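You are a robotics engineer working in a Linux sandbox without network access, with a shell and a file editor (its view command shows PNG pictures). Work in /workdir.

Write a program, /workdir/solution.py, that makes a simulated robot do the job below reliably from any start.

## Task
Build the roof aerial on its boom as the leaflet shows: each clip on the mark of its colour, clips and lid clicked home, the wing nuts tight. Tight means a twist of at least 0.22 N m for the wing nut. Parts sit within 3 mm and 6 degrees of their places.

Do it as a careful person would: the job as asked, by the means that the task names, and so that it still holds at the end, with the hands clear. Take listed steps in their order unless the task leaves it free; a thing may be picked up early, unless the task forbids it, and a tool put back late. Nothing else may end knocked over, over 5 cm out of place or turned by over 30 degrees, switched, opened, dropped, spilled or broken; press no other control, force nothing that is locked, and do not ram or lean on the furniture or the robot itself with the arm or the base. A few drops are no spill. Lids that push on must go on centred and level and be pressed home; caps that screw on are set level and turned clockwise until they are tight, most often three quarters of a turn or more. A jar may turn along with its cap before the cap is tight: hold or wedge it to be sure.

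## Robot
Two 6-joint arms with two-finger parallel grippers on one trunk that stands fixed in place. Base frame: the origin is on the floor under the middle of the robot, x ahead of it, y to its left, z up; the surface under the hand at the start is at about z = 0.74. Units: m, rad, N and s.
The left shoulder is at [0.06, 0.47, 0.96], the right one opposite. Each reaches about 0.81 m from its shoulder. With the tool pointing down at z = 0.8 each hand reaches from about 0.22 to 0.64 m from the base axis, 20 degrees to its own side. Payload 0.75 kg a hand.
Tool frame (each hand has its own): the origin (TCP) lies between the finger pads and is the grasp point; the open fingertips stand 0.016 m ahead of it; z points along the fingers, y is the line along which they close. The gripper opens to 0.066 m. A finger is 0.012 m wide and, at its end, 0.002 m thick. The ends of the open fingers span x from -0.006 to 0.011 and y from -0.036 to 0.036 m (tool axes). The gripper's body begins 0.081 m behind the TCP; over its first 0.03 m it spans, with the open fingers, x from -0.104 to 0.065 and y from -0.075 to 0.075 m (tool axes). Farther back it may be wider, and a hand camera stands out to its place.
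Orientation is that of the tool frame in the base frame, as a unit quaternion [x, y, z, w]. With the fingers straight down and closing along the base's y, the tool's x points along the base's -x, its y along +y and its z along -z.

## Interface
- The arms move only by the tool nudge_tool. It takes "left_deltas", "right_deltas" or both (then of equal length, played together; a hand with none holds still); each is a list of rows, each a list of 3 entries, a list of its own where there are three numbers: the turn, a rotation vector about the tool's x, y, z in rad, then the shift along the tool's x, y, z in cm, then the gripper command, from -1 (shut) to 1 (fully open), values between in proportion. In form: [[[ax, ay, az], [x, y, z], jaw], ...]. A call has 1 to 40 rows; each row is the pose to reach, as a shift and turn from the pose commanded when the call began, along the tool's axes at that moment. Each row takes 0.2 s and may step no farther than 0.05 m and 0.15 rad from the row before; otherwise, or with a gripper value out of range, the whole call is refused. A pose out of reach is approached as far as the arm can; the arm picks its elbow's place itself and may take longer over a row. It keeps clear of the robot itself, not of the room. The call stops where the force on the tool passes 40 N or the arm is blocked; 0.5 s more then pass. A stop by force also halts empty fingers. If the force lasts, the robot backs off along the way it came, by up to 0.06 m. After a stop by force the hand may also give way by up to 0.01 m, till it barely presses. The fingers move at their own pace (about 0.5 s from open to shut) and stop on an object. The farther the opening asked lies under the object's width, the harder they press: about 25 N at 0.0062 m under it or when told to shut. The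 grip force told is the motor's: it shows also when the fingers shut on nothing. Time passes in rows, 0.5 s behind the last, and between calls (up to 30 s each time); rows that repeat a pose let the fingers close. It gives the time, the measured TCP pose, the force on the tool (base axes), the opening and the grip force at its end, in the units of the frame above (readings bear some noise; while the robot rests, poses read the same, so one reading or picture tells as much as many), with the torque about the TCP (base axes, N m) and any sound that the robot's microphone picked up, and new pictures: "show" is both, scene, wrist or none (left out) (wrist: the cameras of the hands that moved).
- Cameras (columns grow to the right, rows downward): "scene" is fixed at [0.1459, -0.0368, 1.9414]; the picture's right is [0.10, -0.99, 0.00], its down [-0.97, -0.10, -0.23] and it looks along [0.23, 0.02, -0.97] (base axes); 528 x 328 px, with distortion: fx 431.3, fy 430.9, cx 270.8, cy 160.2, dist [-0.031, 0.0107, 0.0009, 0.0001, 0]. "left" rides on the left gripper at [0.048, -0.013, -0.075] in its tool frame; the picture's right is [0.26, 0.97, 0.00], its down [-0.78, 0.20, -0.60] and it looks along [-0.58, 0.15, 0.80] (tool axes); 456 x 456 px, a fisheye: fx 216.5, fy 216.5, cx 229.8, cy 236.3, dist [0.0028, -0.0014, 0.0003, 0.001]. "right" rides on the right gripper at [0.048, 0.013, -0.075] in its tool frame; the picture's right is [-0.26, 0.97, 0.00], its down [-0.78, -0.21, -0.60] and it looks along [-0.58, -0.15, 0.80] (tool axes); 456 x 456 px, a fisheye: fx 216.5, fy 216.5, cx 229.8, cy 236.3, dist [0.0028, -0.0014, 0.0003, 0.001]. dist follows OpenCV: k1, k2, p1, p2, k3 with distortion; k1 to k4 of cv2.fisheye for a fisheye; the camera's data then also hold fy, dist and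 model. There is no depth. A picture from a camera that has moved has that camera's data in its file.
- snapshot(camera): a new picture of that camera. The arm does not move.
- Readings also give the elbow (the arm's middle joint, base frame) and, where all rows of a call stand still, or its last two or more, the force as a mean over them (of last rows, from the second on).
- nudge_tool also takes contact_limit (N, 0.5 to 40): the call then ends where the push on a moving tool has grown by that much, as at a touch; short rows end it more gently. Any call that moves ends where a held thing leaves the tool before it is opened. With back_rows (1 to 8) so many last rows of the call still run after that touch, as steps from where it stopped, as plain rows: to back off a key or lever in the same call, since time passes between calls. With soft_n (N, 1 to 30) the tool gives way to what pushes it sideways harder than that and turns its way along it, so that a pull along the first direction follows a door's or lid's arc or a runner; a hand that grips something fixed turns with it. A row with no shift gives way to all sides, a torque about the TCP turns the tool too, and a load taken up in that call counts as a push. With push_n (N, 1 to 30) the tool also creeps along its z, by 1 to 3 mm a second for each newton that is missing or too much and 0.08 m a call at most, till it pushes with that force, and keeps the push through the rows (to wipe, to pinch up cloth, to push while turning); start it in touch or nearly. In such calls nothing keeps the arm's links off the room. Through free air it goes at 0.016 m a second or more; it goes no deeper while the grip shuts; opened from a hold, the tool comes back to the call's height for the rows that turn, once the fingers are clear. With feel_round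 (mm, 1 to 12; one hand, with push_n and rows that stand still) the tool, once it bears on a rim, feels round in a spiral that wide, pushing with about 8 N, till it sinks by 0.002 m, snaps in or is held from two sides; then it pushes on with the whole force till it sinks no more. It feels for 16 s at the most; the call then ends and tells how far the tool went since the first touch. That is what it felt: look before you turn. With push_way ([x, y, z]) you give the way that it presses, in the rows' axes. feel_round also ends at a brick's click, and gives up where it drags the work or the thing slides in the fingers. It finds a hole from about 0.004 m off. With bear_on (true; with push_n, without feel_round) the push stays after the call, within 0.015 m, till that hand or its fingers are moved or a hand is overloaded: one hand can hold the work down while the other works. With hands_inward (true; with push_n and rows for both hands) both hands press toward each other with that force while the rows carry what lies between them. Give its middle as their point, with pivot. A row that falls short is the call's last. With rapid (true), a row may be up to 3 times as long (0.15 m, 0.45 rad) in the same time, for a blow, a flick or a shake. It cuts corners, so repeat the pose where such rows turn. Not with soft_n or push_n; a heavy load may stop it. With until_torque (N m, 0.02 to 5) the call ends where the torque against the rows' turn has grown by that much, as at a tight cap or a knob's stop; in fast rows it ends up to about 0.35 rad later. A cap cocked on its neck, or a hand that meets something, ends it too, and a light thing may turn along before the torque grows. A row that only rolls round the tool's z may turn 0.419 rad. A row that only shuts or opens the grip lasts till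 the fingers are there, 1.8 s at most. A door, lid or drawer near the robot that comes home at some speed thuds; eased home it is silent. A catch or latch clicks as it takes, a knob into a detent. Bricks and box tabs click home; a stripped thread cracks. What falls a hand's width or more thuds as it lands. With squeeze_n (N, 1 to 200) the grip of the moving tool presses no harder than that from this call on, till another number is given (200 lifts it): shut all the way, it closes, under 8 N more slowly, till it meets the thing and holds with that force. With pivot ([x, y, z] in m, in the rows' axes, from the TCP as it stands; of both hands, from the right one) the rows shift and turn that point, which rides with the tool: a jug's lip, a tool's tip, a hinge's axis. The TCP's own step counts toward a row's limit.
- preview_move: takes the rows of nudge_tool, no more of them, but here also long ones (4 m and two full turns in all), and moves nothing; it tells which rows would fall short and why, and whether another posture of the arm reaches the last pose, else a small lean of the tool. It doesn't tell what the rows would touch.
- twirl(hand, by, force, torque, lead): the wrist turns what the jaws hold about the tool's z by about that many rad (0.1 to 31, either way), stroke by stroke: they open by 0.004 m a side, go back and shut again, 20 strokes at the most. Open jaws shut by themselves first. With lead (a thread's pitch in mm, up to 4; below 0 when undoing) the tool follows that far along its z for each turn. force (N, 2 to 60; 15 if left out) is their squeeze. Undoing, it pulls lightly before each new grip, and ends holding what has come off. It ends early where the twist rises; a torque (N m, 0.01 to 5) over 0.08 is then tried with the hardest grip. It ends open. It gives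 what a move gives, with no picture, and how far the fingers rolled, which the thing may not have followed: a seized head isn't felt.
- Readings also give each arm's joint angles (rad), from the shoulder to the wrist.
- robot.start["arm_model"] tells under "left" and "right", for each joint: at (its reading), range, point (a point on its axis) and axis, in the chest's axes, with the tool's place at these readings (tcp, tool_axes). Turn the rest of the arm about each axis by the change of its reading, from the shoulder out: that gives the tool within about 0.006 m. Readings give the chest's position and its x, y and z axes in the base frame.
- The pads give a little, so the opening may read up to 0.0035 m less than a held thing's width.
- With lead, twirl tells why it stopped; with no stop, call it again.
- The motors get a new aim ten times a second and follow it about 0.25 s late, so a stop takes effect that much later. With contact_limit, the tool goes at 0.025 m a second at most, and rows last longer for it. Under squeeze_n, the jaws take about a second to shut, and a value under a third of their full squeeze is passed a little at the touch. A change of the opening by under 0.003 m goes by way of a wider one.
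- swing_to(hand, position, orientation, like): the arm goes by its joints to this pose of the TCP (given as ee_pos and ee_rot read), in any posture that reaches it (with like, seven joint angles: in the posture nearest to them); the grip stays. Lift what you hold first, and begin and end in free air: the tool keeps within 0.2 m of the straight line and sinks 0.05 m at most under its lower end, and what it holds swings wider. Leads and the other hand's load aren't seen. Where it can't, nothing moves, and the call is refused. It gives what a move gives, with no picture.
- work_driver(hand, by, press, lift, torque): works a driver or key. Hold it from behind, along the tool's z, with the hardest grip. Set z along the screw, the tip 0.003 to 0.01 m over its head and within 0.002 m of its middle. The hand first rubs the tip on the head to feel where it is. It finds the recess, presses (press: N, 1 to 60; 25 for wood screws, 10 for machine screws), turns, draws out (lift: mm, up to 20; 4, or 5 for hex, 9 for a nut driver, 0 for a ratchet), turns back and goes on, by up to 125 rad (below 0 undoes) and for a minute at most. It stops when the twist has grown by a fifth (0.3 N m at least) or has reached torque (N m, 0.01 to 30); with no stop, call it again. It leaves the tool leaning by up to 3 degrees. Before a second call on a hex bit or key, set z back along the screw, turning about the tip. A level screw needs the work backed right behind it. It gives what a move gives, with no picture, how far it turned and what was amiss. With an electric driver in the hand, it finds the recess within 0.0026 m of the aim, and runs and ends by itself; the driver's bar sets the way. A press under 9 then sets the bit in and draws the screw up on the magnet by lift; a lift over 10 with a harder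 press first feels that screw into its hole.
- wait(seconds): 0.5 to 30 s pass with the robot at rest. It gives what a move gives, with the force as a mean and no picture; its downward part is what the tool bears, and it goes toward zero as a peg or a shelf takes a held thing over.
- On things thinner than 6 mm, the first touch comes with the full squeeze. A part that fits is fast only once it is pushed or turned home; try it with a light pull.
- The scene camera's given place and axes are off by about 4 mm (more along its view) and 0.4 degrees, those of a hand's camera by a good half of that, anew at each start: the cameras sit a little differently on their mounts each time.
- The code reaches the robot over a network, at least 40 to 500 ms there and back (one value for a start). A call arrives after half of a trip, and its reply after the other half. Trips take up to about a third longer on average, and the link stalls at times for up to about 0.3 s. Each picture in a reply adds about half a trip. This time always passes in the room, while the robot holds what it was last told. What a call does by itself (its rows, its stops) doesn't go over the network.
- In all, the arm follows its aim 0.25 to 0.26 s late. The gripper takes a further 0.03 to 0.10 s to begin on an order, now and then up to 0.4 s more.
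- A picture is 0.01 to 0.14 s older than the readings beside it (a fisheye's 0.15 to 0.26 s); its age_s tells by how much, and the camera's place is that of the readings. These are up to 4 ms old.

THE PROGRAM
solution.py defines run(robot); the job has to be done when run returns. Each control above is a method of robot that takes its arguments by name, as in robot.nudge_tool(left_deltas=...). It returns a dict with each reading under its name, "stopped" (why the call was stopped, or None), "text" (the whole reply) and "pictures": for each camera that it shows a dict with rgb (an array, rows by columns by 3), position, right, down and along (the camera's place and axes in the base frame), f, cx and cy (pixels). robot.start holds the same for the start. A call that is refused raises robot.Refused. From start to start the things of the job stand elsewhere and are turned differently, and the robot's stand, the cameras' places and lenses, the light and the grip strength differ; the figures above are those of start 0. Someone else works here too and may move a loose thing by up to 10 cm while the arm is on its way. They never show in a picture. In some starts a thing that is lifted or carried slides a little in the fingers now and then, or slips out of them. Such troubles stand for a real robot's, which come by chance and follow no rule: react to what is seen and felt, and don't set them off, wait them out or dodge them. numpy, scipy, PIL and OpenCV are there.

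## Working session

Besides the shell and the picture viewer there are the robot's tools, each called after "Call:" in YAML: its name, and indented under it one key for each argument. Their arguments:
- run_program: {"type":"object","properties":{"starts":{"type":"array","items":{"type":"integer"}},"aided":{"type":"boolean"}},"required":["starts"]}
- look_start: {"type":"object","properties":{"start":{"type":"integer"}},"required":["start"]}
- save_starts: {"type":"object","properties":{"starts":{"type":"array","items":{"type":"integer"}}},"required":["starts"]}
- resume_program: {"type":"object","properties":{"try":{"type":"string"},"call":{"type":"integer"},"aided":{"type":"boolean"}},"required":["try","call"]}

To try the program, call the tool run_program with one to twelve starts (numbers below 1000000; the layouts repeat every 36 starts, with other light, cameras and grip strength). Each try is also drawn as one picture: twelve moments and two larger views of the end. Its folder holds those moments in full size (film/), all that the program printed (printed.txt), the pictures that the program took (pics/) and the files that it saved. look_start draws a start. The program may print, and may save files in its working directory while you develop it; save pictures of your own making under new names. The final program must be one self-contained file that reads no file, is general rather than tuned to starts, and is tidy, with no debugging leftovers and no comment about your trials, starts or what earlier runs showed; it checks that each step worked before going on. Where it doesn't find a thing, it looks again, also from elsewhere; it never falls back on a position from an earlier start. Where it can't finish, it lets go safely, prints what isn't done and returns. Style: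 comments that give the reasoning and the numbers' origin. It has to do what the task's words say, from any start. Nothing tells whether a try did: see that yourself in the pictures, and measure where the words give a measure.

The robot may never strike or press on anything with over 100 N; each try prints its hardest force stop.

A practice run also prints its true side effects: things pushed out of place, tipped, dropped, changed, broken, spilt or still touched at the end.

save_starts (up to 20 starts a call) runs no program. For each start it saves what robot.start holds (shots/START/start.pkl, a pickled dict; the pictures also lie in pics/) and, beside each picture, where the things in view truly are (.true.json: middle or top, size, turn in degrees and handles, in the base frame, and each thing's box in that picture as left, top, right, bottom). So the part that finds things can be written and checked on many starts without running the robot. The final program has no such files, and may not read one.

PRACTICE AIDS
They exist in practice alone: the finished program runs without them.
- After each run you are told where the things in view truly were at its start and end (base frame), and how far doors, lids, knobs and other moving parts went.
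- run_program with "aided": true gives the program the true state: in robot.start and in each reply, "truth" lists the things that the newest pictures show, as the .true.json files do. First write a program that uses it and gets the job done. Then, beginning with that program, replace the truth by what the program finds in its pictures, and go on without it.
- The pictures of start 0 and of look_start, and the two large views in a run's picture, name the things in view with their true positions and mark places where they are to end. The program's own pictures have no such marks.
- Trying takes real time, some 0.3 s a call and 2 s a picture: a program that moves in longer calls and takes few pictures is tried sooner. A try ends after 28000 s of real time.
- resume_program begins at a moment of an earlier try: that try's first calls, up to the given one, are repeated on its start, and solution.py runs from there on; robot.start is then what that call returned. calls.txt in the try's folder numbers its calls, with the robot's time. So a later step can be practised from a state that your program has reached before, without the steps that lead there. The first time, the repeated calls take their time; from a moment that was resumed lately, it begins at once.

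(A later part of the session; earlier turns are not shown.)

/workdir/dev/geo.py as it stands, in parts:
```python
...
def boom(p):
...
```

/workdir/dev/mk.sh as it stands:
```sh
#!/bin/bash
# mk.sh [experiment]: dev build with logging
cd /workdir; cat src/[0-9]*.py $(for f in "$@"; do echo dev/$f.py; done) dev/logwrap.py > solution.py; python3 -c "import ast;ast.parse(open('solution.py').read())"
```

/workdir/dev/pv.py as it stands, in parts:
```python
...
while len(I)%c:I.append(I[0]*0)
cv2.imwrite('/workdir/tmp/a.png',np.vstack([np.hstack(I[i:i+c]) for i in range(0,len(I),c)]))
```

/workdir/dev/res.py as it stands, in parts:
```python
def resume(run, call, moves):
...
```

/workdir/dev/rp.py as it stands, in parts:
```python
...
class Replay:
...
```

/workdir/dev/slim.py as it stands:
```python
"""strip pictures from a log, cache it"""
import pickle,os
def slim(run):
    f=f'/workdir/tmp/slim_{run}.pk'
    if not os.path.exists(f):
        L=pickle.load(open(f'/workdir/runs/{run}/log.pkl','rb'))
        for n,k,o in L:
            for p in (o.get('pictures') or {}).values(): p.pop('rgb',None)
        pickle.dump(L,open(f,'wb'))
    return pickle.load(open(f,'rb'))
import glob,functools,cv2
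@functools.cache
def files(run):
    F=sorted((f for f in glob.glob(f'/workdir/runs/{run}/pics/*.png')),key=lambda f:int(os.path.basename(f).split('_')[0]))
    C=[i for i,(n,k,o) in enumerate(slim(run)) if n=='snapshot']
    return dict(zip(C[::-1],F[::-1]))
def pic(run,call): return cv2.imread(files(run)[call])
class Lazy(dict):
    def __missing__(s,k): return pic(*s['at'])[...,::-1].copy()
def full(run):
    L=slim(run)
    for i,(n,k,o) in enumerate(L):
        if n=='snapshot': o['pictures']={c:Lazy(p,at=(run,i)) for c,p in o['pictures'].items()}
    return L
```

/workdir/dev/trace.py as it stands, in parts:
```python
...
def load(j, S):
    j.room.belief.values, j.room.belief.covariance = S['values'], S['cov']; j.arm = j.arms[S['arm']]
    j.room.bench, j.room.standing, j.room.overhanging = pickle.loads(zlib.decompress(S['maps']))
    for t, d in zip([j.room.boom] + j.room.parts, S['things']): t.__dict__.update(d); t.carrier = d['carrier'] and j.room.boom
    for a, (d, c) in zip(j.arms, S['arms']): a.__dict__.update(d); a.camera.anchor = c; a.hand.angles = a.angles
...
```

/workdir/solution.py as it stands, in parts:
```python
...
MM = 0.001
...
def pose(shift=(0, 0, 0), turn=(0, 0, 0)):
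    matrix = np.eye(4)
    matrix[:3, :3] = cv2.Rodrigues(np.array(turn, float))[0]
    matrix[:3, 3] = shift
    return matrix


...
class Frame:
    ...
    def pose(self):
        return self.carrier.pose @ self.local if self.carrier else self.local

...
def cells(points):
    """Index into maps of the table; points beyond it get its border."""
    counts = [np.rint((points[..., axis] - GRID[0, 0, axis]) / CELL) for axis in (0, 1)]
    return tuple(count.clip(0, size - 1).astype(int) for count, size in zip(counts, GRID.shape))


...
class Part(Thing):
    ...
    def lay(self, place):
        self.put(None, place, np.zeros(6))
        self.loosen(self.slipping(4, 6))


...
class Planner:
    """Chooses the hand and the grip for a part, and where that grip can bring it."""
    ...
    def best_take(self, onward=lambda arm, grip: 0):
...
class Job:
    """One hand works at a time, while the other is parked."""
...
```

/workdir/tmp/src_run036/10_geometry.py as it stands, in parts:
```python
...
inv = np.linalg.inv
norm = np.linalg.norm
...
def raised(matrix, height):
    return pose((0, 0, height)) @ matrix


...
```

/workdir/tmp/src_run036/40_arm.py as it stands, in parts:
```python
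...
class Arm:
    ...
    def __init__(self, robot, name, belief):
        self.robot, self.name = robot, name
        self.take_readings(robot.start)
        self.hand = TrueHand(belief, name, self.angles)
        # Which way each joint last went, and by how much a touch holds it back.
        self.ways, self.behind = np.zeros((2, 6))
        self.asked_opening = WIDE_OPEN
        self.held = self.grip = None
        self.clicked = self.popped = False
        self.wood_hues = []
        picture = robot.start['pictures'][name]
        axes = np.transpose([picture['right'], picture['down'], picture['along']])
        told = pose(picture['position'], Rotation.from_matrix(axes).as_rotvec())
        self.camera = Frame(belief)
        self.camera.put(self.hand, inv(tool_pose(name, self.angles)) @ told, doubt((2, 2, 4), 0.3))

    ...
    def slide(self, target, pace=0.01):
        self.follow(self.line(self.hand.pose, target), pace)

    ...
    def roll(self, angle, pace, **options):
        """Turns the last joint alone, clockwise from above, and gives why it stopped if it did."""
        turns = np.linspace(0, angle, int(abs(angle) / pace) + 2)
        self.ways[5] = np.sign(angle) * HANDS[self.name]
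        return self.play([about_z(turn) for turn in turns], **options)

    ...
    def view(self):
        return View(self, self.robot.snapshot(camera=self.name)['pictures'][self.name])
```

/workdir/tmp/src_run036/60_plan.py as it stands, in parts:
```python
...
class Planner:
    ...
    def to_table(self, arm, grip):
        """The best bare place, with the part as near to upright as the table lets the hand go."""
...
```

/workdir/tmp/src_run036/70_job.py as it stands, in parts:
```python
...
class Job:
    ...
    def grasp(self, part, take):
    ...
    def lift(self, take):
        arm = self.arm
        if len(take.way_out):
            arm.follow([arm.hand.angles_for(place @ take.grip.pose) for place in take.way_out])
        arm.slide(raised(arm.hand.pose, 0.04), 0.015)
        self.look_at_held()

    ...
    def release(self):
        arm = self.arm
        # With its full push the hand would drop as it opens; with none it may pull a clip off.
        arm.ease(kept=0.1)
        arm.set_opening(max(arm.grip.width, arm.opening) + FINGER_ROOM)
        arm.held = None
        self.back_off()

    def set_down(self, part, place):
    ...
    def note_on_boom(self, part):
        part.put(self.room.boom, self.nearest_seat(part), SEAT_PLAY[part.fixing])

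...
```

Call:
run_program:
  starts: [108,109,110,111,112,113,114]
  aided: false

```text
start 108: the program ran to its end; ended at 1597 s after 986 calls; force stops 0; side effects: none; picture: runs/036_start108/film.png
truly, at the start (base frame, m): flat reflector middle [0.341, 0.206, 0.75], turned -15.0 degrees; mast saddle middle [0.536, 0.501, 0.748], turned -5.0 degrees; mast strap middle [0.4, 0.517, 0.747], turned -169.0 degrees; red director middle [0.552, -0.362, 0.753], turned -3.0 degrees; orange director middle [0.327, -0.193, 0.753], turned -11.0 degrees; yellow director middle [0.658, -0.227, 0.753], turned 104.0 degrees; green director middle [0.557, -0.101, 0.753], turned -151.0 degrees; blue director middle [0.675, -0.368, 0.753], turned 54.0 degrees; purple director middle [0.397, -0.181, 0.753], turned 178.0 degrees; white director middle [0.452, -0.434, 0.753], turned 122.0 degrees; folded dipole middle [0.525, 0.422, 0.758], turned -84.0 degrees; dipole lid middle [0.568, 0.16, 0.752], turned -131.0 degrees; wing nut middle [0.425, 0.25, 0.751], turned 122.0 degrees; wing nut middle [0.709, 0.36, 0.751], turned -36.0 degrees; wing nut middle [0.607, 0.555, 0.751], turned 47.0 degrees; aerial boom middle [0.485, 0.06, 0.792], turned -90.0 degrees
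truly, at the end (base frame, m): flat reflector middle [0.485, 0.182, 0.786], turned 90.0 degrees; mast saddle middle [0.485, 0.282, 0.796], turned -90.0 degrees; mast strap middle [0.485, 0.282, 0.811], turned 90.0 degrees; red director middle [0.485, 0.06, 0.79], turned 90.0 degrees; orange director middle [0.485, 0.016, 0.79], turned 90.0 degrees; yellow director middle [0.485, -0.028, 0.79], turned 90.0 degrees; green director middle [0.485, -0.072, 0.79], turned 90.0 degrees; blue director middle [0.485, -0.116, 0.79], turned -90.0 degrees; purple director middle [0.485, -0.16, 0.79], turned 90.0 degrees; white director middle [0.485, -0.204, 0.79], turned 90.0 degrees; folded dipole middle [0.485, 0.12, 0.794], turned -90.0 degrees; dipole lid middle [0.485, 0.12, 0.819], turned -90.0 degrees; wing nut middle [0.485, 0.324, 0.818], turned 110.0 degrees; wing nut middle [0.485, 0.24, 0.818], turned -97.0 degrees; address label middle [0.449, 0.695, 0.815], turned -90.0 degrees; label feeder middle [0.486, 0.695, 0.777], turned -90.0 degrees

start 109: the program ran to its end; ended at 2128 s after 1214 calls; force stops 0; side effects: none; picture: runs/036_start109/film.png
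truly, at the start (base frame, m): flat reflector middle [0.489, 0.35, 0.75], turned -91.0 degrees; mast saddle middle [0.32, 0.524, 0.748], turned -170.0 degrees; mast strap middle [0.51, 0.528, 0.747], turned 153.0 degrees; red director middle [0.321, -0.177, 0.753], turned 15.0 degrees; orange director middle [0.276, -0.395, 0.753], turned 1.0 degrees; yellow director middle [0.538, -0.373, 0.753], turned 2.0 degrees; green director middle [0.385, -0.446, 0.753], turned 3.0 degrees; blue director middle [0.68, -0.167, 0.753], turned -84.0 degrees; purple director middle [0.461, -0.386, 0.753], turned -145.0 degrees; white director middle [0.666, -0.303, 0.753], turned -98.0 degrees; folded dipole middle [0.43, 0.416, 0.758], turned -89.0 degrees; dipole lid middle [0.528, -0.047, 0.752], turned -88.0 degrees; wing nut middle [0.304, 0.21, 0.751], turned 53.0 degrees; wing nut middle [0.515, 0.175, 0.751], turned 77.0 degrees; wing nut middle [0.318, 0.017, 0.751], turned -108.0 degrees; aerial boom middle [0.435, 0.01, 0.792], turned -90.0 degrees
truly, at the end (base frame, m): flat reflector middle [0.435, 0.132, 0.786], turned -90.0 degrees; mast saddle middle [0.435, 0.232, 0.796], turned 90.0 degrees; mast strap middle [0.436, 0.232, 0.811], turned 90.0 degrees; red director middle [0.435, 0.01, 0.79], turned -90.0 degrees; orange director middle [0.435, -0.034, 0.79], turned -90.0 degrees; yellow director middle [0.435, -0.078, 0.79], turned -90.0 degrees; green director middle [0.435, -0.122, 0.79], turned 90.0 degrees; blue director middle [0.435, -0.166, 0.79], turned -90.0 degrees; purple director middle [0.435, -0.21, 0.79], turned -90.0 degrees; white director middle [0.435, -0.254, 0.79], turned -90.0 degrees; folded dipole middle [0.435, 0.07, 0.794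], turned 90.0 degrees; dipole lid middle [0.435, 0.07, 0.819], turned -90.0 degrees; wing nut middle [0.435, 0.132, 0.808], turned 83.0 degrees; wing nut middle [0.435, 0.274, 0.818], turned -92.0 degrees; wing nut middle [0.435, 0.19, 0.818], turned 86.0 degrees; label feeder middle [0.436, 0.645, 0.777], turned -90.0 degrees
Trying the red director again: it slipped out of the fingers.
Trying the red director again: it has slid in the fingers.
Trying the dipole again: it slipped out of the fingers.

start 110: the program ran to its end; ended at 1896 s after 1166 calls; force stops 0; side effects: none; picture: runs/036_start110/film.png
truly, at the start (base frame, m): flat reflector middle [0.597, 0.276, 0.75], turned -180.0 degrees; mast saddle middle [0.551, 0.605, 0.748], turned -94.0 degrees; mast strap middle [0.719, 0.379, 0.747], turned 160.0 degrees; red director middle [0.532, -0.306, 0.753], turned -3.0 degrees; orange director middle [0.379, -0.264, 0.753], turned -176.0 degrees; yellow director middle [0.733, -0.315, 0.753], turned 171.0 degrees; green director middle [0.431, -0.309, 0.753], turned -4.0 degrees; blue director middle [0.613, -0.005, 0.753], turned 94.0 degrees; purple director middle [0.489, -0.255, 0.753], turned 3.0 degrees; white director middle [0.628, -0.331, 0.753], turned 24.0 degrees; folded dipole middle [0.451, 0.357, 0.758], turned -19.0 degrees; dipole lid middle [0.658, 0.116, 0.752], turned -18.0 degrees; wing nut middle [0.463, 0.053, 0.751], turned -119.0 degrees; wing nut middle [0.458, 0.203, 0.751], turned 136.0 degrees; wing nut middle [0.552, 0.454, 0.751], turned 84.0 degrees; aerial boom middle [0.535, 0.11, 0.792], turned -90.0 degrees
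truly, at the end (base frame, m): flat reflector middle [0.535, 0.232, 0.786], turned -90.0 degrees; mast saddle middle [0.535, 0.332, 0.796], turned 90.0 degrees; mast strap middle [0.534, 0.333, 0.811], turned 90.0 degrees; red director middle [0.535, 0.11, 0.79], turned 90.0 degrees; orange director middle [0.535, 0.066, 0.79], turned 90.0 degrees; yellow director middle [0.535, 0.022, 0.79], turned -90.0 degrees; green director middle [0.535, -0.022, 0.79], turned 89.0 degrees; blue director middle [0.535, -0.066, 0.79], turned -90.0 degrees; purple director middle [0.535, -0.11, 0.79], turned -90.0 degrees; white director middle [0.535, -0.154, 0.79], turned -90.0 degrees; folded dipole middle [0.535, 0.17, 0.794], turned -90.0 degrees; dipole lid middle [0.535, 0.17, 0.819], turned -90.0 degrees; wing nut middle [0.535, 0.29, 0.818], turned 86.0 degrees; wing nut middle [0.535, 0.374, 0.818], turned 112.0 degrees; wing nut middle [0.535, 0.232, 0.808], turned -39.0 degrees; address label middle [0.499, 0.745, 0.815], turned -90.0 degrees

start 111: the program ran to its end; ended at 1646 s after 936 calls; force stops 0; side effects: none; picture: runs/036_start111/film.png
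truly, at the start (base frame, m): flat reflector middle [0.404, 0.351, 0.75], turned -93.0 degrees; mast saddle middle [0.323, 0.249, 0.748], turned 91.0 degrees; mast strap middle [0.573, 0.51, 0.747], turned -106.0 degrees; red director middle [0.423, -0.435, 0.753], turned 26.0 degrees; orange director middle [0.515, -0.531, 0.753], turned 170.0 degrees; yellow director middle [0.659, -0.421, 0.753], turned -142.0 degrees; green director middle [0.317, -0.363, 0.753], turned 7.0 degrees; blue director middle [0.509, -0.144, 0.753], turned 61.0 degrees; purple director middle [0.665, -0.253, 0.753], turned 75.0 degrees; white director middle [0.368, -0.203, 0.753], turned -34.0 degrees; folded dipole middle [0.394, 0.413, 0.758], turned -92.0 degrees; dipole lid middle [0.536, 0.261, 0.752], turned 27.0 degrees; wing nut middle [0.534, 0.023, 0.751], turned -118.0 degrees; wing nut middle [0.383, 0.244, 0.751], turned 171.0 degrees; wing nut middle [0.475, 0.137, 0.751], turned -120.0 degrees; aerial boom middle [0.435, 0.01, 0.792], turned -90.0 degrees
truly, at the end (base frame, m): flat reflector middle [0.434, 0.131, 0.786], turned -90.0 degrees; mast saddle middle [0.435, 0.232, 0.796], turned 90.0 degrees; mast strap middle [0.435, 0.232, 0.811], turned -90.0 degrees; red director middle [0.435, 0.01, 0.79], turned -90.0 degrees; orange director middle [0.435, -0.034, 0.79], turned 90.0 degrees; yellow director middle [0.435, -0.078, 0.79], turned -90.0 degrees; green director middle [0.435, -0.122, 0.79], turned -90.0 degrees; blue director middle [0.435, -0.166, 0.79], turned 89.0 degrees; purple director middle [0.435, -0.21, 0.79], turned 91.0 degrees; white director middle [0.435, -0.254, 0.79], turned -90.0 degrees; folded dipole middle [0.435, 0.07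, 0.794], turned -90.0 degrees; dipole lid middle [0.435, 0.07, 0.819], turned 90.0 degrees; wing nut middle [0.522, -0.063, 0.751], turned -114.0 degrees; wing nut middle [0.435, 0.274, 0.818], turned 138.0 degrees; address label middle [0.399, 0.645, 0.815], turned -90.0 degrees; label feeder middle [0.436, 0.645, 0.777], turned -90.0 degrees
truly, parts that move: brown mailer right inner wall turns from 90 (shut) to 0 (open) degrees: 0 at the start, 0 to 0 on the way, 0 at the end; brown mailer right wall top turns from 90 (shut) to 0 (open) degrees: 0 at the start, 0 to 0 on the way, 0 at the end
Trying the wing nut 2 again: it is not where it was.
Trying the wing nut 1 again: it has slid in the fingers.
Stopped: no hand gets at the wing nut 2. Not fitted: wing nut 2.

start 112: the program ran to its end; ended at 2080 s after 1123 calls; force stops 1, the hardest at 45 N; side effects: none; picture: runs/036_start112/film.png
truly, at the start (base frame, m): flat reflector middle [0.473, 0.365, 0.75], turned -91.0 degrees; mast saddle middle [0.363, 0.18, 0.748], turned 70.0 degrees; mast strap middle [0.55, 0.515, 0.747], turned -16.0 degrees; red director middle [0.466, -0.484, 0.753], turned 8.0 degrees; orange director middle [0.316, -0.358, 0.753], turned -14.0 degrees; yellow director middle [0.555, -0.165, 0.753], turned 11.0 degrees; green director middle [0.41, -0.357, 0.753], turned 5.0 degrees; blue director middle [0.695, -0.312, 0.753], turned 28.0 degrees; purple director middle [0.378, -0.114, 0.753], turned -101.0 degrees; white director middle [0.588, -0.539, 0.753], turned -25.0 degrees; folded dipole middle [0.476, 0.417, 0.758], turned -91.0 degrees; dipole lid middle [0.591, -0.002, 0.752], turned -29.0 degrees; wing nut middle [0.444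, 0.217, 0.751], turned 63.0 degrees; wing nut middle [0.386, 0.039, 0.751], turned 21.0 degrees; wing nut middle [0.641, 0.539, 0.751], turned 23.0 degrees; aerial boom middle [0.485, 0.01, 0.792], turned -90.0 degrees
truly, at the end (base frame, m): flat reflector middle [0.485, 0.133, 0.786], turned -90.0 degrees; mast saddle middle [0.486, 0.233, 0.796], turned 90.0 degrees; mast strap middle [0.486, 0.233, 0.811], turned -90.0 degrees; red director middle [0.485, 0.01, 0.79], turned -90.0 degrees; orange director middle [0.485, -0.034, 0.79], turned 90.0 degrees; yellow director middle [0.485, -0.078, 0.79], turned 90.0 degrees; green director middle [0.485, -0.122, 0.79], turned -90.0 degrees; blue director middle [0.485, -0.166, 0.79], turned 90.0 degrees; purple director middle [0.485, -0.21, 0.79], turned -90.0 degrees; white director middle [0.485, -0.254, 0.79], turned -90.0 degrees; folded dipole middle [0.485, 0.07, 0.794], turned 90.0 degrees; dipole lid middle [0.485, 0.07, 0.819], turned -90.0 degrees; wing nut middle [0.485, 0.132, 0.808], turned 83.0 degrees; wing nut middle [0.485, 0.19, 0.818], turned 81.0 degrees; wing nut middle [0.485, 0.274, 0.818], turned -38.0 degrees; address label middle [0.449, 0.645, 0.815], turned -90.0 degrees
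Trying the yellow director again: stopped in row 3 (right hand): the force on the tool passed its limit at 45 N (the readings are from after the stop); the commanded pose is now the measured one.

start 113: the program ran to its end; ended at 1756 s after 1087 calls; force stops 1, the hardest at 40 N; side effects: none; picture: runs/036_start113/film.png
truly, at the start (base frame, m): flat reflector middle [0.461, 0.388, 0.75], turned -88.0 degrees; mast saddle middle [0.306, 0.563, 0.748], turned -99.0 degrees; mast strap middle [0.393, 0.554, 0.747], turned -105.0 degrees; red director middle [0.436, -0.351, 0.753], turned -8.0 degrees; orange director middle [0.377, -0.154, 0.753], turned -26.0 degrees; yellow director middle [0.667, -0.177, 0.753], turned 90.0 degrees; green director middle [0.32, -0.364, 0.753], turned -122.0 degrees; blue director middle [0.618, -0.364, 0.753], turned -61.0 degrees; purple director middle [0.288, -0.201, 0.753], turned -8.0 degrees; white director middle [0.506, -0.409, 0.753], turned 4.0 degrees; folded dipole middle [0.429, 0.448, 0.758], turned -89.0 degrees; dipole lid middle [0.53, 0.162, 0.752], turned -154.0 degrees; wing nut middle [0.275, 0.014, 0.751], turned 67.0 degrees; wing nut middle [0.533, 0.281, 0.751], turned 85.0 degrees; wing nut middle [0.345, 0.133, 0.751], turned -124.0 degrees; address label middle [0.399, 0.695, 0.815], turned -90.0 degrees
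truly, at the end (base frame, m): flat reflector middle [0.434, 0.181, 0.786], turned -90.0 degrees; mast saddle middle [0.434, 0.282, 0.796], turned -90.0 degrees; mast strap middle [0.434, 0.282, 0.811], turned 90.0 degrees; red director middle [0.435, 0.06, 0.79], turned 90.0 degrees; orange director middle [0.435, 0.016, 0.79], turned 90.0 degrees; yellow director middle [0.435, -0.028, 0.79], turned 90.0 degrees; green director middle [0.435, -0.072, 0.79], turned -90.0 degrees; blue director middle [0.435, -0.116, 0.79], turned -90.0 degrees; purple director middle [0.435, -0.16, 0.79], turned -90.0 degrees; white director middle [0.435, -0.204, 0.79], turned -90.0 degrees; folded dipole middle [0.435, 0.12, 0.794], turned -90.0 degrees; wing nut middle [0.435, 0.324, 0.818], turned 112.0 degrees; wing nut middle [0.435, 0.182, 0.808], turned 82.0 degrees; wing nut middle [0.435, 0.24, 0.818], turned -100.0 degrees; address label middle [0.399, 0.695, 0.815], turned -90.0 degrees; label feeder middle [0.436, 0.695, 0.777], turned -90.0 degrees
Trying the saddle again: it slipped out of the fingers.

start 114: the program ran to its end; ended at 1661 s after 1016 calls; force stops 0; side effects: none; picture: runs/036_start114/film.png
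truly, at the start (base frame, m): flat reflector middle [0.481, 0.405, 0.75], turned -88.0 degrees; mast saddle middle [0.603, 0.281, 0.748], turned -86.0 degrees; mast strap middle [0.396, 0.648, 0.747], turned 93.0 degrees; red director middle [0.594, -0.091, 0.753], turned -152.0 degrees; orange director middle [0.373, -0.134, 0.753], turned -156.0 degrees; yellow director middle [0.528, -0.434, 0.753], turned 2.0 degrees; green director middle [0.382, -0.358, 0.753], turned 23.0 degrees; blue director middle [0.6, -0.307, 0.753], turned 105.0 degrees; purple director middle [0.477, -0.35, 0.753], turned 7.0 degrees; white director middle [0.646, -0.249, 0.753], turned -87.0 degrees; folded dipole middle [0.497, 0.494, 0.758], turned -98.0 degrees; dipole lid middle [0.578, 0.048, 0.752], turned 153.0 degrees; wing nut middle [0.321, 0.086, 0.751], turned 71.0 degrees; wing nut middle [0.404, 0.273, 0.751], turned 142.0 degrees; wing nut middle [0.48, 0.581, 0.751], turned 0.0 degrees; aerial boom middle [0.485, 0.06, 0.792], turned -90.0 degrees
truly, at the end (base frame, m): flat reflector middle [0.485, 0.182, 0.786], turned -90.0 degrees; mast saddle middle [0.484, 0.282, 0.796], turned -90.0 degrees; mast strap middle [0.484, 0.282, 0.811], turned 90.0 degrees; red director middle [0.485, 0.06, 0.79], turned -90.0 degrees; orange director middle [0.485, 0.016, 0.79], turned -90.0 degrees; yellow director middle [0.485, -0.028, 0.79], turned -90.0 degrees; green director middle [0.485, -0.072, 0.79], turned -90.0 degrees; blue director middle [0.485, -0.116, 0.79], turned 90.0 degrees; purple director middle [0.485, -0.16, 0.79], turned -90.0 degrees; white director middle [0.485, -0.204, 0.79], turned -90.0 degrees; folded dipole middle [0.485, 0.12, 0.794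], turned -90.0 degrees; dipole lid middle [0.485, 0.12, 0.819], turned -90.0 degrees; wing nut middle [0.485, 0.24, 0.818], turned 83.0 degrees; wing nut middle [0.485, 0.324, 0.818], turned 111.0 degrees; wing nut middle [0.485, 0.182, 0.808], turned -97.0 degrees; address label middle [0.449, 0.695, 0.815], turned -90.0 degrees
```

```bash
cd /workdir/runs/036_start111; ls; ls film; ls pics | tail -8; cat printed.txt; tail -3 calls.txt | cut -c1-200
```

```text
calls.txt
film
film.png
pics
printed.txt
solution.py
00_0s.png
01_37s.png
02_111s.png
03_171s.png
04_249s.png
05_400s.png
06_561s.png
07_868s.png
08_1015s.png
09_1187s.png
10_1465s.png
11_1646s.png
848_left.json
848_left.png
851_left.json
851_left.png
857_left.json
857_left.png
995_left.json
995_left.png
Trying the wing nut 2 again: it is not where it was.
Trying the wing nut 1 again: it has slid in the fingers.
Stopped: no hand gets at the wing nut 2. Not fitted: wing nut 2.
934 1640.2 s nudge_tool
935 1640.4 s snapshot
936 1645.7 s nudge_tool
```

View /workdir/runs/036_start111/film.png

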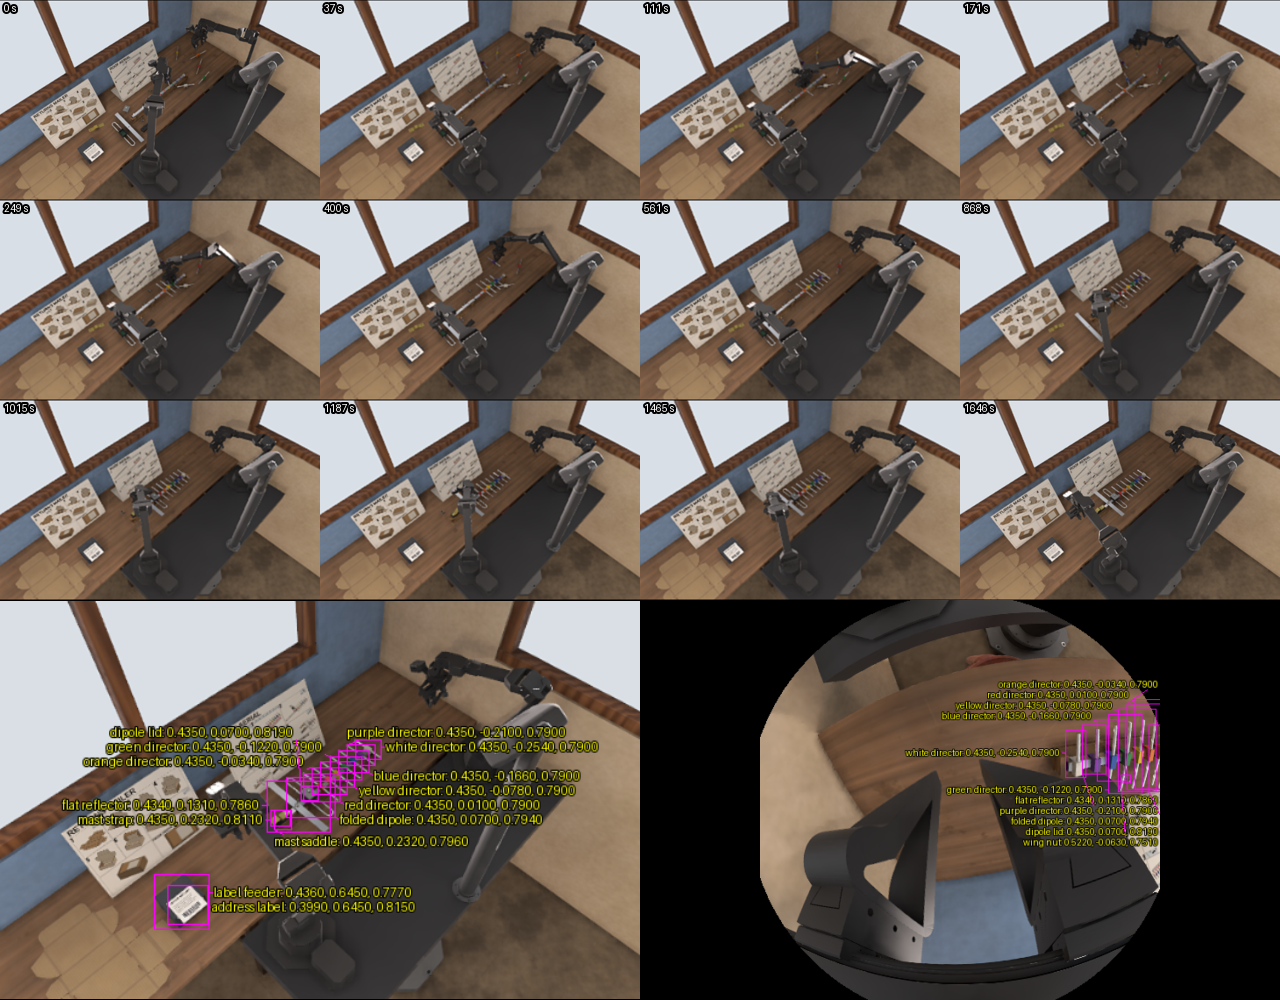

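```bash
cd /workdir/dev; cat logwrap.py | head -60; grep "==" ../runs/030_start75/trace.txt | cut -c1-130; ls ../runs/030_start75 | grep state | tr '\n' ' '; ls
```

```text
# ---- dev only
import pickle, time, traceback
np.set_printoptions(suppress=True, precision=1, linewidth=200)
WALL = globals().get('WALL', 4200)
class Logged:
    def __init__(s, robot):
        s.r = robot; s.t0 = time.time(); s.start = robot.start; s.Refused = robot.Refused; s.log = [('start', {}, dict(robot.start))]; s.truth = list(robot.start.get('truth', []))
    def last(s, key): return next(o[key] for _, _, o in s.log[::-1] if key in o)
    def __getattr__(s, name):
        def f(**kw):
            if time.time() - s.t0 > WALL: raise TimeoutError
            o = getattr(s.r, name)(**kw); s.log.append((name, kw, dict(o, pictures={c: {k: v for k, v in p.items() if k != 'rgb'} for c, p in (o.get('pictures') or {}).items()})))
            if o.get('pictures'):
                for t in o.get('truth', []):
                    c = [k for k, x in enumerate(s.truth) if x['name'] == t['name']]
                    d = [norm(np.subtract(s.truth[k]['centre'], t['centre'])) for k in c]
                    if not c or t['name'] == 'wing nut' and len(c) < 3 and min(d) > .01: s.truth.append(t)
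                    else: s.truth[c[int(np.argmin(d))]] = t
            return o
        return f
def true_pose(t): return pose((t['centre'][0], t['centre'][1], TABLE if 'boom' in t['name'] else t['centre'][2] - t['size'][2] / 2), (0, 0, np.radians(t['yaw'] + 90)))
_run = run
def run(robot):
    global LOG
    LOG = Logged(robot); t0 = time.process_time(); w0 = time.time()
    try: _run(LOG)
    except Exception: print(traceback.format_exc()[-600:])
    finally:
        if type(robot).__name__ != 'Replay': pickle.dump(LOG.log, open('log.pkl', 'wb'))
        print('calls', len(LOG.log), 'pics', sum(len(o.get('pictures') or ()) for _, _, o in LOG.log), 'cpu %.0f' % (time.process_time() - t0), 'wall %.0f' % (time.time() - w0), 'MB', __import__('resource').getrusage(0).ru_maxrss // 1000)
35 == t58 orange director right tilt 0 w16 firm 1 slide 0 cost 0.6 seat
72 == t148 yellow director right tilt 10 w16 firm 1 slide 0 cost 0.7 seat
105 == t209 green director right tilt 10 w16 firm 1 slide 0 cost 0.7 seat
137 == t270 blue director right tilt 10 w8 firm 0 slide 6 cost 2.6 table [ 486. -290.] lean 0
162 == t327 blue director right tilt 0 w16 firm 1 slide 0 cost 0.5 seat
194 == t380 purple director right tilt 20 w8 firm 0 slide 0 cost 2.1 table [ 582. -290.] lean 0
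210 == t420 purple director right tilt 0 w16 firm 1 slide 0 cost 0.5 seat
241 == t481 white director right tilt 10 w8 firm 0 slide 8 cost 2.7 table [ 342. -290.] lean 0
267 == t538 white director right tilt 0 w16 firm 1 slide 0 cost 0.5 seat
291 == t582 wing nut 3 left tilt 20 w33 firm 0 slide 0 cost 2.0 table [486. 302.] lean 0
314 == t633 red director right tilt 10 w16 firm 1 slide 0 cost 0.8 seat
344 == t692 dipole left tilt 0 w40 firm 1 slide 0 cost 0.0 seat
379 == t750 lid left tilt 0 w40 firm 1 slide 0 cost 0.5 seat
423 == t815 saddle left tilt 0 w32 firm 1 slide 0 cost 0.1 seat
456 == t862 wing nut 1 left tilt 20 w14 firm 0 slide 0 cost 2.4 table [582. 286.] lean 0
478 == t905 reflector left tilt 0 w26 firm 1 slide 0 cost 0.5 seat
509 == t950 strap left tilt 10 w26 firm 1 slide 0 cost 0.2 seat
534 == t989 wing nut 1 left tilt 0 w14 firm 1 slide 0 cost 1.0 seat
668 == t1212 wing nut 2 left tilt 10 w14 firm 0 slide 0 cost 1.8 table [454. 350.] lean 0
685 == t1245 wing nut 2 left tilt 0 w14 firm 1 slide 0 cost 0.5 seat
855 == t1513 wing nut 3 left tilt 0 w14 firm 1 slide 0 cost 0.5 seat
state105.pk state137.pk state162.pk state194.pk state210.pk state241.pk state267.pk state291.pk state314.pk state344.pk state35.pk state379.pk state423.pk state456.pk state478.pk state509.pk state534.pk state668.pk state685.pk state72.pk state855.pk ba1.py
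ba2.py
cam.py
chk.py
col.py
col2.py
e1.py
e2.py
e3.py
e4.py
ed.py
ev.py
f1.py
f2.py
fing.py
geo.py
j1.py
j2.py
j3.py
k1.py
k2.py
k3.py
k4.py
lay.py
lg.py
lib0.py
lj.py
logwrap.py
mk.sh
ov.py
plot.py
pv.py
q1.py
q2.py
q3.py
q4.py
q5.py
r1.py
recon.py
reg.py
reg2.py
res.py
rp.py
s1.py
s2.py
s3.py
s4.py
s5.py
sim.py
slim.py
t1.py
t10.py
t11.py
t12.py
t13.py
t14.py
t15.py
t16.py
t17.py
t18.py
t19.py
t2.py
t20.py
t21.py
t22.py
t23.py
t24.py
t25.py
t3.py
t4.py
t5.py
t6.py
t7.py
t8.py
t9.py
trace.py
v1.py
v2.py
v3.py
v4.py
v5.py
v6.py
v7.py
x1.py
x2.py
x3.py
x4.py
x5.py
x6.py
x7.py
xa.py
xb.py
xc.py
```

```bash
cd /workdir/dev; cat res.py | head -40; echo ------; cat xc.py | head -40; echo -----; grep -h -B3 -A2 "pop" ../runs/0[23]*/trace.txt | cut -c1-150 | head -40; grep -h "Trying" ../runs/0[23]*/printed.txt | sed -E 's/(red|orange|yellow|green|blue|purple|white) //; s/nut [123]/nut/' | cut -c1-70 | sort | uniq -c | sort -rn | head -30; ls -d ../runs/0[23]* | wc -l
```

```text
def resume(run, call, moves):
    global BASE
    BASE = call
    def survey(j):
        load(j, pickle.load(open(f'/workdir/runs/{run}/state{call}.pk', 'rb')))
    Job.survey = survey
    ts = Job.take_stock; n = itertools.count()
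    Job.take_stock = lambda j: ts(j) if next(n) < moves else []
    init = Job.__init__
    def patched(j, robot):
        L = pickle.load(open(f'/workdir/runs/{run}/log.pkl', 'rb'))
        robot.start = dict(next(o for n, k, o in L[call::-1] if n == 'nudge_tool'), pictures=L[0][2]['pictures']); robot.log[0][2].setdefault('clock', 0)
        robot.truth += [next(t for n, k, o in L for t in o.get('truth') or [] if 'boom' in t['name'])] if L[0][2].get('truth') else []
        init(j, robot)
    Job.__init__ = patched
------

resume('031_start86', 872, 6)
_load = load
def load(j, S):
    _load(j, S)
    n = next(p for p in j.room.parts if p.name == 'wing nut 2')
    j.arm.held, j.arm.grip = n, n.grips[0]
    j.free_hand()
WALL=2400
-----
695   look held w13.9 boom 0.28 part 0.85 0.11 true [-3. 97. 81.] -59.0/1 err [ 1.8 24.1 -0.8] -0/0 off [ 1.4 12.3  0.5]
698   look held w13.9 boom 0.32 part 0.81 0.16 true [-2. 97. 79.] -60.0/1 err [ 3.3 23.3 -0.6] 0/1 off [ 2.6 10.5  1. ]
706   look held w13.9 boom 0.33 part 0.86 0.16 true [-3. 98. 80.] -59.0/1 err [ 3.  23.7 -0.3] -1/0 off [ 0.4 11.8  0.4]
710   * pop stopped in row 5 (left hand): the torque grew by the amount asked; the commanded
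710   roll 2.16 w13.2 at 1.12 tz 0.02 Fz -1 z 818.3
711   BADLOOK held w13.2 boom 0.03 part 0.43 0.02 true [-4. 97. 73.] -90.0/6 err [ 4.5 24.1 -2.5] -20/0 off [1.1 2.6 0.2]
--
740   press False click False Fz [1.2, 1.3, 3.8, 8.2, 11.1] [ 2.9 -4.   0.9]
742   BADLOOK held w13.0 boom 0.12 part 0.37 0.04 true [-11.  93.  85.] -37.0/3 err [ 9.1 26.1 -1.9] -23/0 off [ 2.9 15.2  0.3]
747   BADLOOK held w13.2 boom 0.19 part 0.37 0.07 true [-11.  98.  82.] -37.0/2 err [11.  25.5 -1.4] -23/0 off [ 1.4 12.7  0.1]
753   * pop 
753   roll 2.14 w13.0 at 2.38 tz 0.07 Fz 8 z 809.6
754   BADLOOK held w13.0 boom 0.19 part 0.33 0.11 true [-15.  96.  64.] -157.0/2 err [16.9 29.6 -2.2] -24/1 off [ 4.6 -6.1  0.9]
--
802   BADLOOK held w15.1 boom 0.55 part 0.48 0.10 true [ -1. 121.  82.] -167.0/3 err [ 0.7  1.9 -0.4] -13/1 off [ 0.8 13.7  1. ]
806   BADLOOK held w15.0 boom 0.56 part 0.47 0.10 true [ -1. 121.  81.] -167.0/3 err [ 1.4  2.4 -1.8] -13/1 off [ 1.2 11.3  1.2]
806   press False click False Fz [-5.0, 10.7, 16.4, 6.7] [ 1.2 11.3  1.2]
808   * pop 
809   BADLOOK held w14.3 boom 0.42 part 0.59 0.13 true [ -1. 121.  84.] -167.0/5 err [-0.1  3.8 -0.6] -9/1 off [ 2.9 15.5  1.2]
819   BADLOOK held w14.3 boom 0.46 part 0.47 0.10 true [ -1. 121.  81.] -168.0/5 err [ 1.5  2.5 -1.5] -12/1 off [ 1.5 11.6  0.6]
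--
408   press True click True Fz [1.0, 1.3, 1.2, 2.8, 6.1, 12.4] [1.  0.  0.4]
413   look free w23.8 boom 0.95 part 0.90 0.33 true [   0. -264.   50.] -90.0/0 err [ 0.  -0.  -0.5] -0/0 off [0. 0. 0.]
413 == t806 lid left tilt 20 w50 firm 1 slide 6 cost 2.2 table [326. -18.] lean 0
416   * pop 
417   look free w57.9 boom 0.99 part 0.97 0.45 true [-73. -38.  12.] -60.0/0 err [-0.   0.4  0.5] -0/0 
428   look held w48.8 boom 0.98 part 0.86 0.46 true [-77.   4.  50.] -60.0/0 err [ 0.9  0.9 -0.3] -0/1 
--
333 free_hand None
333 == t781 wing nut 3 left tilt 30 w31 firm 0 slide 0 cost 3.9 table [614. 334.] lean 0
335   look free w38.9 boom 0.94 part 0.52 0.36 true [ 96. -31.  11.] 174.0/0 err [ 4.9 -1.4 -0.3] -2/0 
339   * pop 
340   BADLOOK held w7.2 boom 0.00 part 0.10 -0.01 true [ 98. -31.  11.] 133.0/0 err [-6.3 -4.7 19.2] 41/3 
341   * None stopped in row 4 (left hand): the arm was blocked (hand on something outside); t
--
403   look held w38.9 boom 0.97 part 0.93 0.44 true [ 0. 59. 90.] -90.0/1 err [ 0.5  0.9 -0.9] -0/0 off [ 0.5 10.6  0.4]
407   * snap 
407   press True click True Fz [1.8, 1.2, 3.2, 6.3, 10.8] [0.9 0.3 0.6]
408   * pop 
412   look free w48.0 boom 0.95 part 0.96 0.35 true [ 0. 60. 80.] -90.0/0 err [ 0.1  0.1 -1.5] -0/0 off [0.1 0.  0.1]
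     23 Trying the director again: it does not go home.
     13 Trying the director again: it is not where it was.
     12 Trying the dipole again: it is not where it was.
     11 Trying the wing nut again: it has slid in the fingers.
     10 Trying the wing nut again: it slipped out of the fingers.
      8 Trying the wing nut again: row 1 steps farther than a row can; nothing
      7 Trying the wing nut again: it is not seen in the hand.
      7 Trying the reflector again: it does not go home.
      6 Trying the wing nut again: it has moved.
      5 Trying the saddle again: it does not go home.
      5 Trying the reflector again: it has slid in the fingers.
      5 Trying the director again: it has moved.
      4 Trying the strap again: it slipped out of the fingers.
      4 Trying the director again: it slipped out of the fingers.
      3 Trying the wing nut again: it does not go home.
      3 Trying the saddle again: it slipped out of the fingers.
      3 Trying the lid again: it is not where it was.
      3 Trying the dipole again: it slipped out of the fingers.
      2 Trying the wing nut again: stopped in row 3 (left hand): the force on 
      2 Trying the strap again: it is not where it was.
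      2 Trying the lid again: it has moved.
      2 Trying the director again: the fingers missed it.
      1 Trying the wing nut again: the fingers missed its hub.
      1 Trying the wing nut again: stopped in row 4 (left hand): the arm was b
      1 Trying the wing nut again: stopped in row 2 (left hand): the arm was b
      1 Trying the wing nut again: it is not where it was.
      1 Trying the wing nut again: it is no longer on its stud.
      1 Trying the wing nut again: it does not sit right.
      1 Trying the strap again: stopped in row 1 (left hand): the held thing l
      1 Trying the reflector again: the fingers missed it.
81
```

```bash
cd /workdir/dev; cat > last.py <<'EOF'
"""last.py RUN S1 S2 ... : the last hand picture of each try -> tmp/a.png"""
import sys,glob,cv2,numpy as np,os
I=[]
for s in sys.argv[2:]:
    F=sorted(glob.glob(f'/workdir/runs/{sys.argv[1]}_start{s}/pics/*_left.png'),key=lambda f:int(os.path.basename(f).split('_')[0]))
    im=(255*(cv2.imread(F[-1])[:380]/255.)**.7).astype(np.uint8); cv2.putText(im,s,(4,16),0,.6,(0,255,255),2); I.append(im)
while len(I)%3: I.append(I[0]*0)
cv2.imwrite('/workdir/tmp/a.png',np.vstack([np.hstack(I[i:i+3]) for i in range(0,len(I),3)]))
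EOF
python3 last.py 036 108 113 112
```

```text
(no output)
```

View /workdir/tmp/a.png

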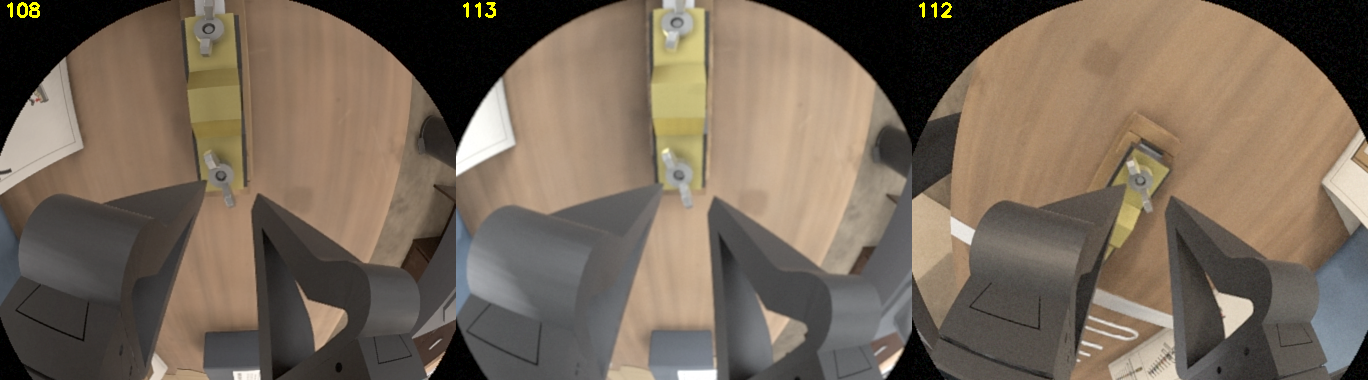

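```bash
cd /workdir/dev; cat ../runs/036_start113/pics/$(ls ../runs/036_start113/pics | grep left.json | tail -1) | tr -d ' \n' | cut -c1-400; cat > late.py <<'EOF'
"""late.py RUN_S:x,y,z ... : the latest hand pictures that show a point past the fingers -> tmp/a.png"""
import sys,glob,cv2,numpy as np,os,json
I=[]
for a in sys.argv[1:]:
    run,p=a.split(':'); p=np.array(eval(p)); n=0
    F=sorted(glob.glob(f'/workdir/runs/{run.replace("_","_start")}/pics/*t.json'),key=lambda f:-int(os.path.basename(f).split('_')[0]))
    for f in F:
        c=json.load(open(f)); d=np.array([c['right'],c['down'],c['along']])@(p-c['position']); r=np.hypot(*d[:2]); u,v=d[:2]/r*np.arctan2(r,d[2])*c['f']+(c['cx'],c['cy'])
        if np.hypot(u-c['cx'],v-c['cy'])<200 and (v<170 or v<370 and abs(u-228)<(v-170)*.25) and np.linalg.norm(d)<.25:
            im=(255*(cv2.imread(f[:-4]+'png')[:400]/255.)**.7).astype(np.uint8); cv2.circle(im,(int(u),int(v)),45,(0,0,255),1); cv2.putText(im,run+' '+os.path.basename(f)[:-5],(4,16),0,.6,(0,255,255),2); I.append(im); break
while len(I)%3 and len(I)>3: I.append(I[0]*0)
cv2.imwrite('/workdir/tmp/a.png',np.vstack([np.hstack(I[i:i+3]) for i in range(0,len(I),3)]))
EOF
python3 late.py 036_113:0.435,0.12,0.819 036_108:0.485,0.182,0.808
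```

```text
{"position":[0.2695,0.2242,0.8712],"right":[-0.6867,0.727,-0.0056],"down":[0.639,0.6073,0.4721],"along":[0.3466,0.3206,-0.8816],"f":216.5,"cx":229.8,"cy":236.3,"fy":216.5,"dist":[0.0028,-0.0014,0.0003,0.001],"model":"fisheye","age_s":0.245}
```

View /workdir/tmp/a.png

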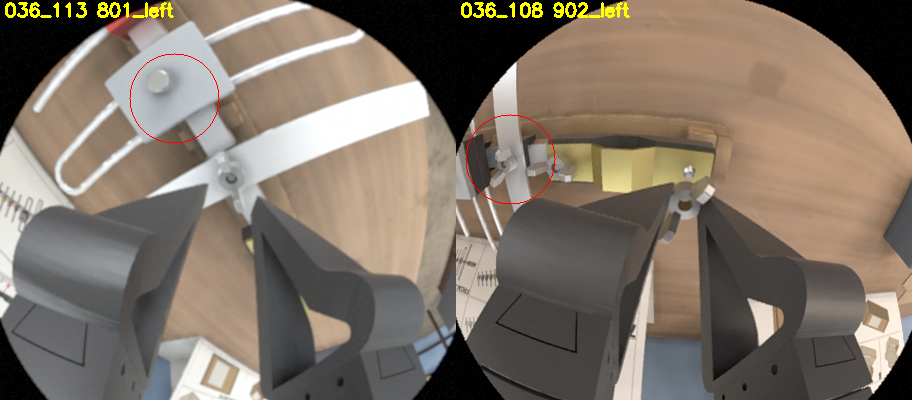

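```bash
cd /workdir; cp solution.py tmp/final_036.py; dev/mk.sh trace; cd dev; cat > t26.py <<'EOF'
"""map of where a lying part can be taken"""
from rp import *
run=sys.argv[1]; n=int(sys.argv[2]); name=sys.argv[3]
R=Replay(run); job=Job(R); load(job,pickle.load(open(f'/workdir/runs/{run}/state{n}.pk','rb')))
room=job.room; part=next(p for p in room.parts if p.name==name); rng=np.random.default_rng(0); t0=time.time()
print(room.boom.pose.round(2)[:2])
ys=np.arange(-300,301,22)
for x in list(range(-150,-39,18))+list(range(42,151,18)):
    row=''
    for y in ys:
        p=room.boom.pose@pose((x*MM,y*MM,0),(0,0,rng.uniform(0,np.pi))); part.lay(p)
        if room.standing[cells(part.surface)].max()>0: row+=' L'; continue
        c=Planner(room,job.arms,part).best_take().cost
        row+=' #' if c==np.inf else ' %d'%min(c,9)
    print('%4d'%x,row,flush=True)
print(time.time()-t0)
EOF
timeout 550 python3 t26.py 030_start75 855 "wing nut 3"
```

```text
[[ 1.  -0.  -0.   0.4]
 [ 0.   1.   0.   0. ]]
-150  0 0 0 0 0 0 0 0 0 0 0 0 0 0 0 0 1 3 # # 8 1 0 0 0 0 0 0
-132  0 0 0 0 0 0 0 0 0 0 0 0 0 0 0 0 6 # # # # 0 0 0 0 0 0 0
-114  0 0 0 0 0 0 0 0 0 0 0 0 0 0 0 3 8 # # # # 0 0 0 0 0 0 0
 -96  0 0 1 0 0 1 1 0 0 1 1 5 5 7 8 # # # # # # 0 0 0 0 0 0 0
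 -78  0 0 6 4 6 8 6 # # # # # # # # # # # # # # 0 0 0 0 0 0 0
 -60  0 2 # # # # # # # # # # # # # # # # # # # 1 0 0 0 0 0 0
 -42  0 # # # # # # # # # # # # # # # # # # # # 3 1 0 0 0 0 0
  42  0 8 8 # # # # # # # # # # # # # # # # # # 1 1 0 0 0 0 0
  60  0 0 # # # # # # # # # # # # # # # # # # # 1 0 0 0 0 0 0
  78  0 0 5 3 5 8 9 # # # # # # # # # # # # # # 0 0 0 0 0 0 0
  96  0 0 0 0 0 1 1 4 7 # 7 # # # # # # # # # # 0 0 0 0 0 0 0
 114  0 0 0 0 0 0 0 0 2 1 3 5 5 7 # # # # # # # 1 0 0 0 0 0 0
 132  0 0 0 0 0 0 0 0 0 0 1 1 7 8 # # # # # # # 1 2 4 0 0 0 0
 150  0 0 0 0 0 0 0 0 1 0 1 1 3 # 4 # 6 # # # # 1 8 8 6 0 0 0
128.9860680103302
```

```bash
cd /workdir; cat > dev/xd.py <<'EOF'


resume('030_start75', 423, 0)
_load = load
def load(j, S):
    _load(j, S)
    def tell(tag, name):
        j.arm.view()
        T = {t['name']: t for t in LOG.log[-1][2].get('truth', [])}
        print(' ', tag, 'pop', j.arm.popped, 'F', j.arm.force, 'T', j.arm.torque * 10, 'z %.1f' % (j.arm.hand.pose[2, 3] * 1e3), [(n[:6], np.array(t['centre']) * 1e3, t['tilt']) for n, t in T.items() if n.endswith(name) or 'boom' in n])
    for name, how in (('orange director', 'pull'), ('green director', 'twist'), ('purple director', 'rock'), ('lid', 'twist'), ('dipole', 'twist')):
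        p = next(p for p in j.room.parts if p.name == name)
        plan = Planner(j.room, j.arms, p)
        take = plan.best_take(lambda arm, grip: 9 * (not grip.firm) + plan.to_table(arm, grip).cost)
        drop = plan.to_table(take.arm, take.grip)
        j.grasp(p, take); arm = j.arm; arm.popped = False
        print(name, how); tell('shut', name)
        start = arm.hand.pose
        for k in range(1, 6):
            if how == 'pull': arm.slide(raised(start, 2.5 * k * MM))
            if how == 'twist': arm.roll(0.03, 0.3)
            if how == 'rock':
                c = pose(start[:3, 3]); arm.slide(c @ pose((0, 0, 1 * MM), (0.04 * k, 0, 0)) @ inv(c) @ start)
            tell(k, name)
            if arm.popped: break
        arm.slide(raised(start, 2 * MM))
        if arm.popped:
            j.lift(take); tell('lifted', name); j.set_down(p, drop.place)
        else:
            arm.slide(start); j.note_on_boom(p); j.release()
        arm.popped = False
EOF
dev/mk.sh trace res xd
```

```text
(no output)
```

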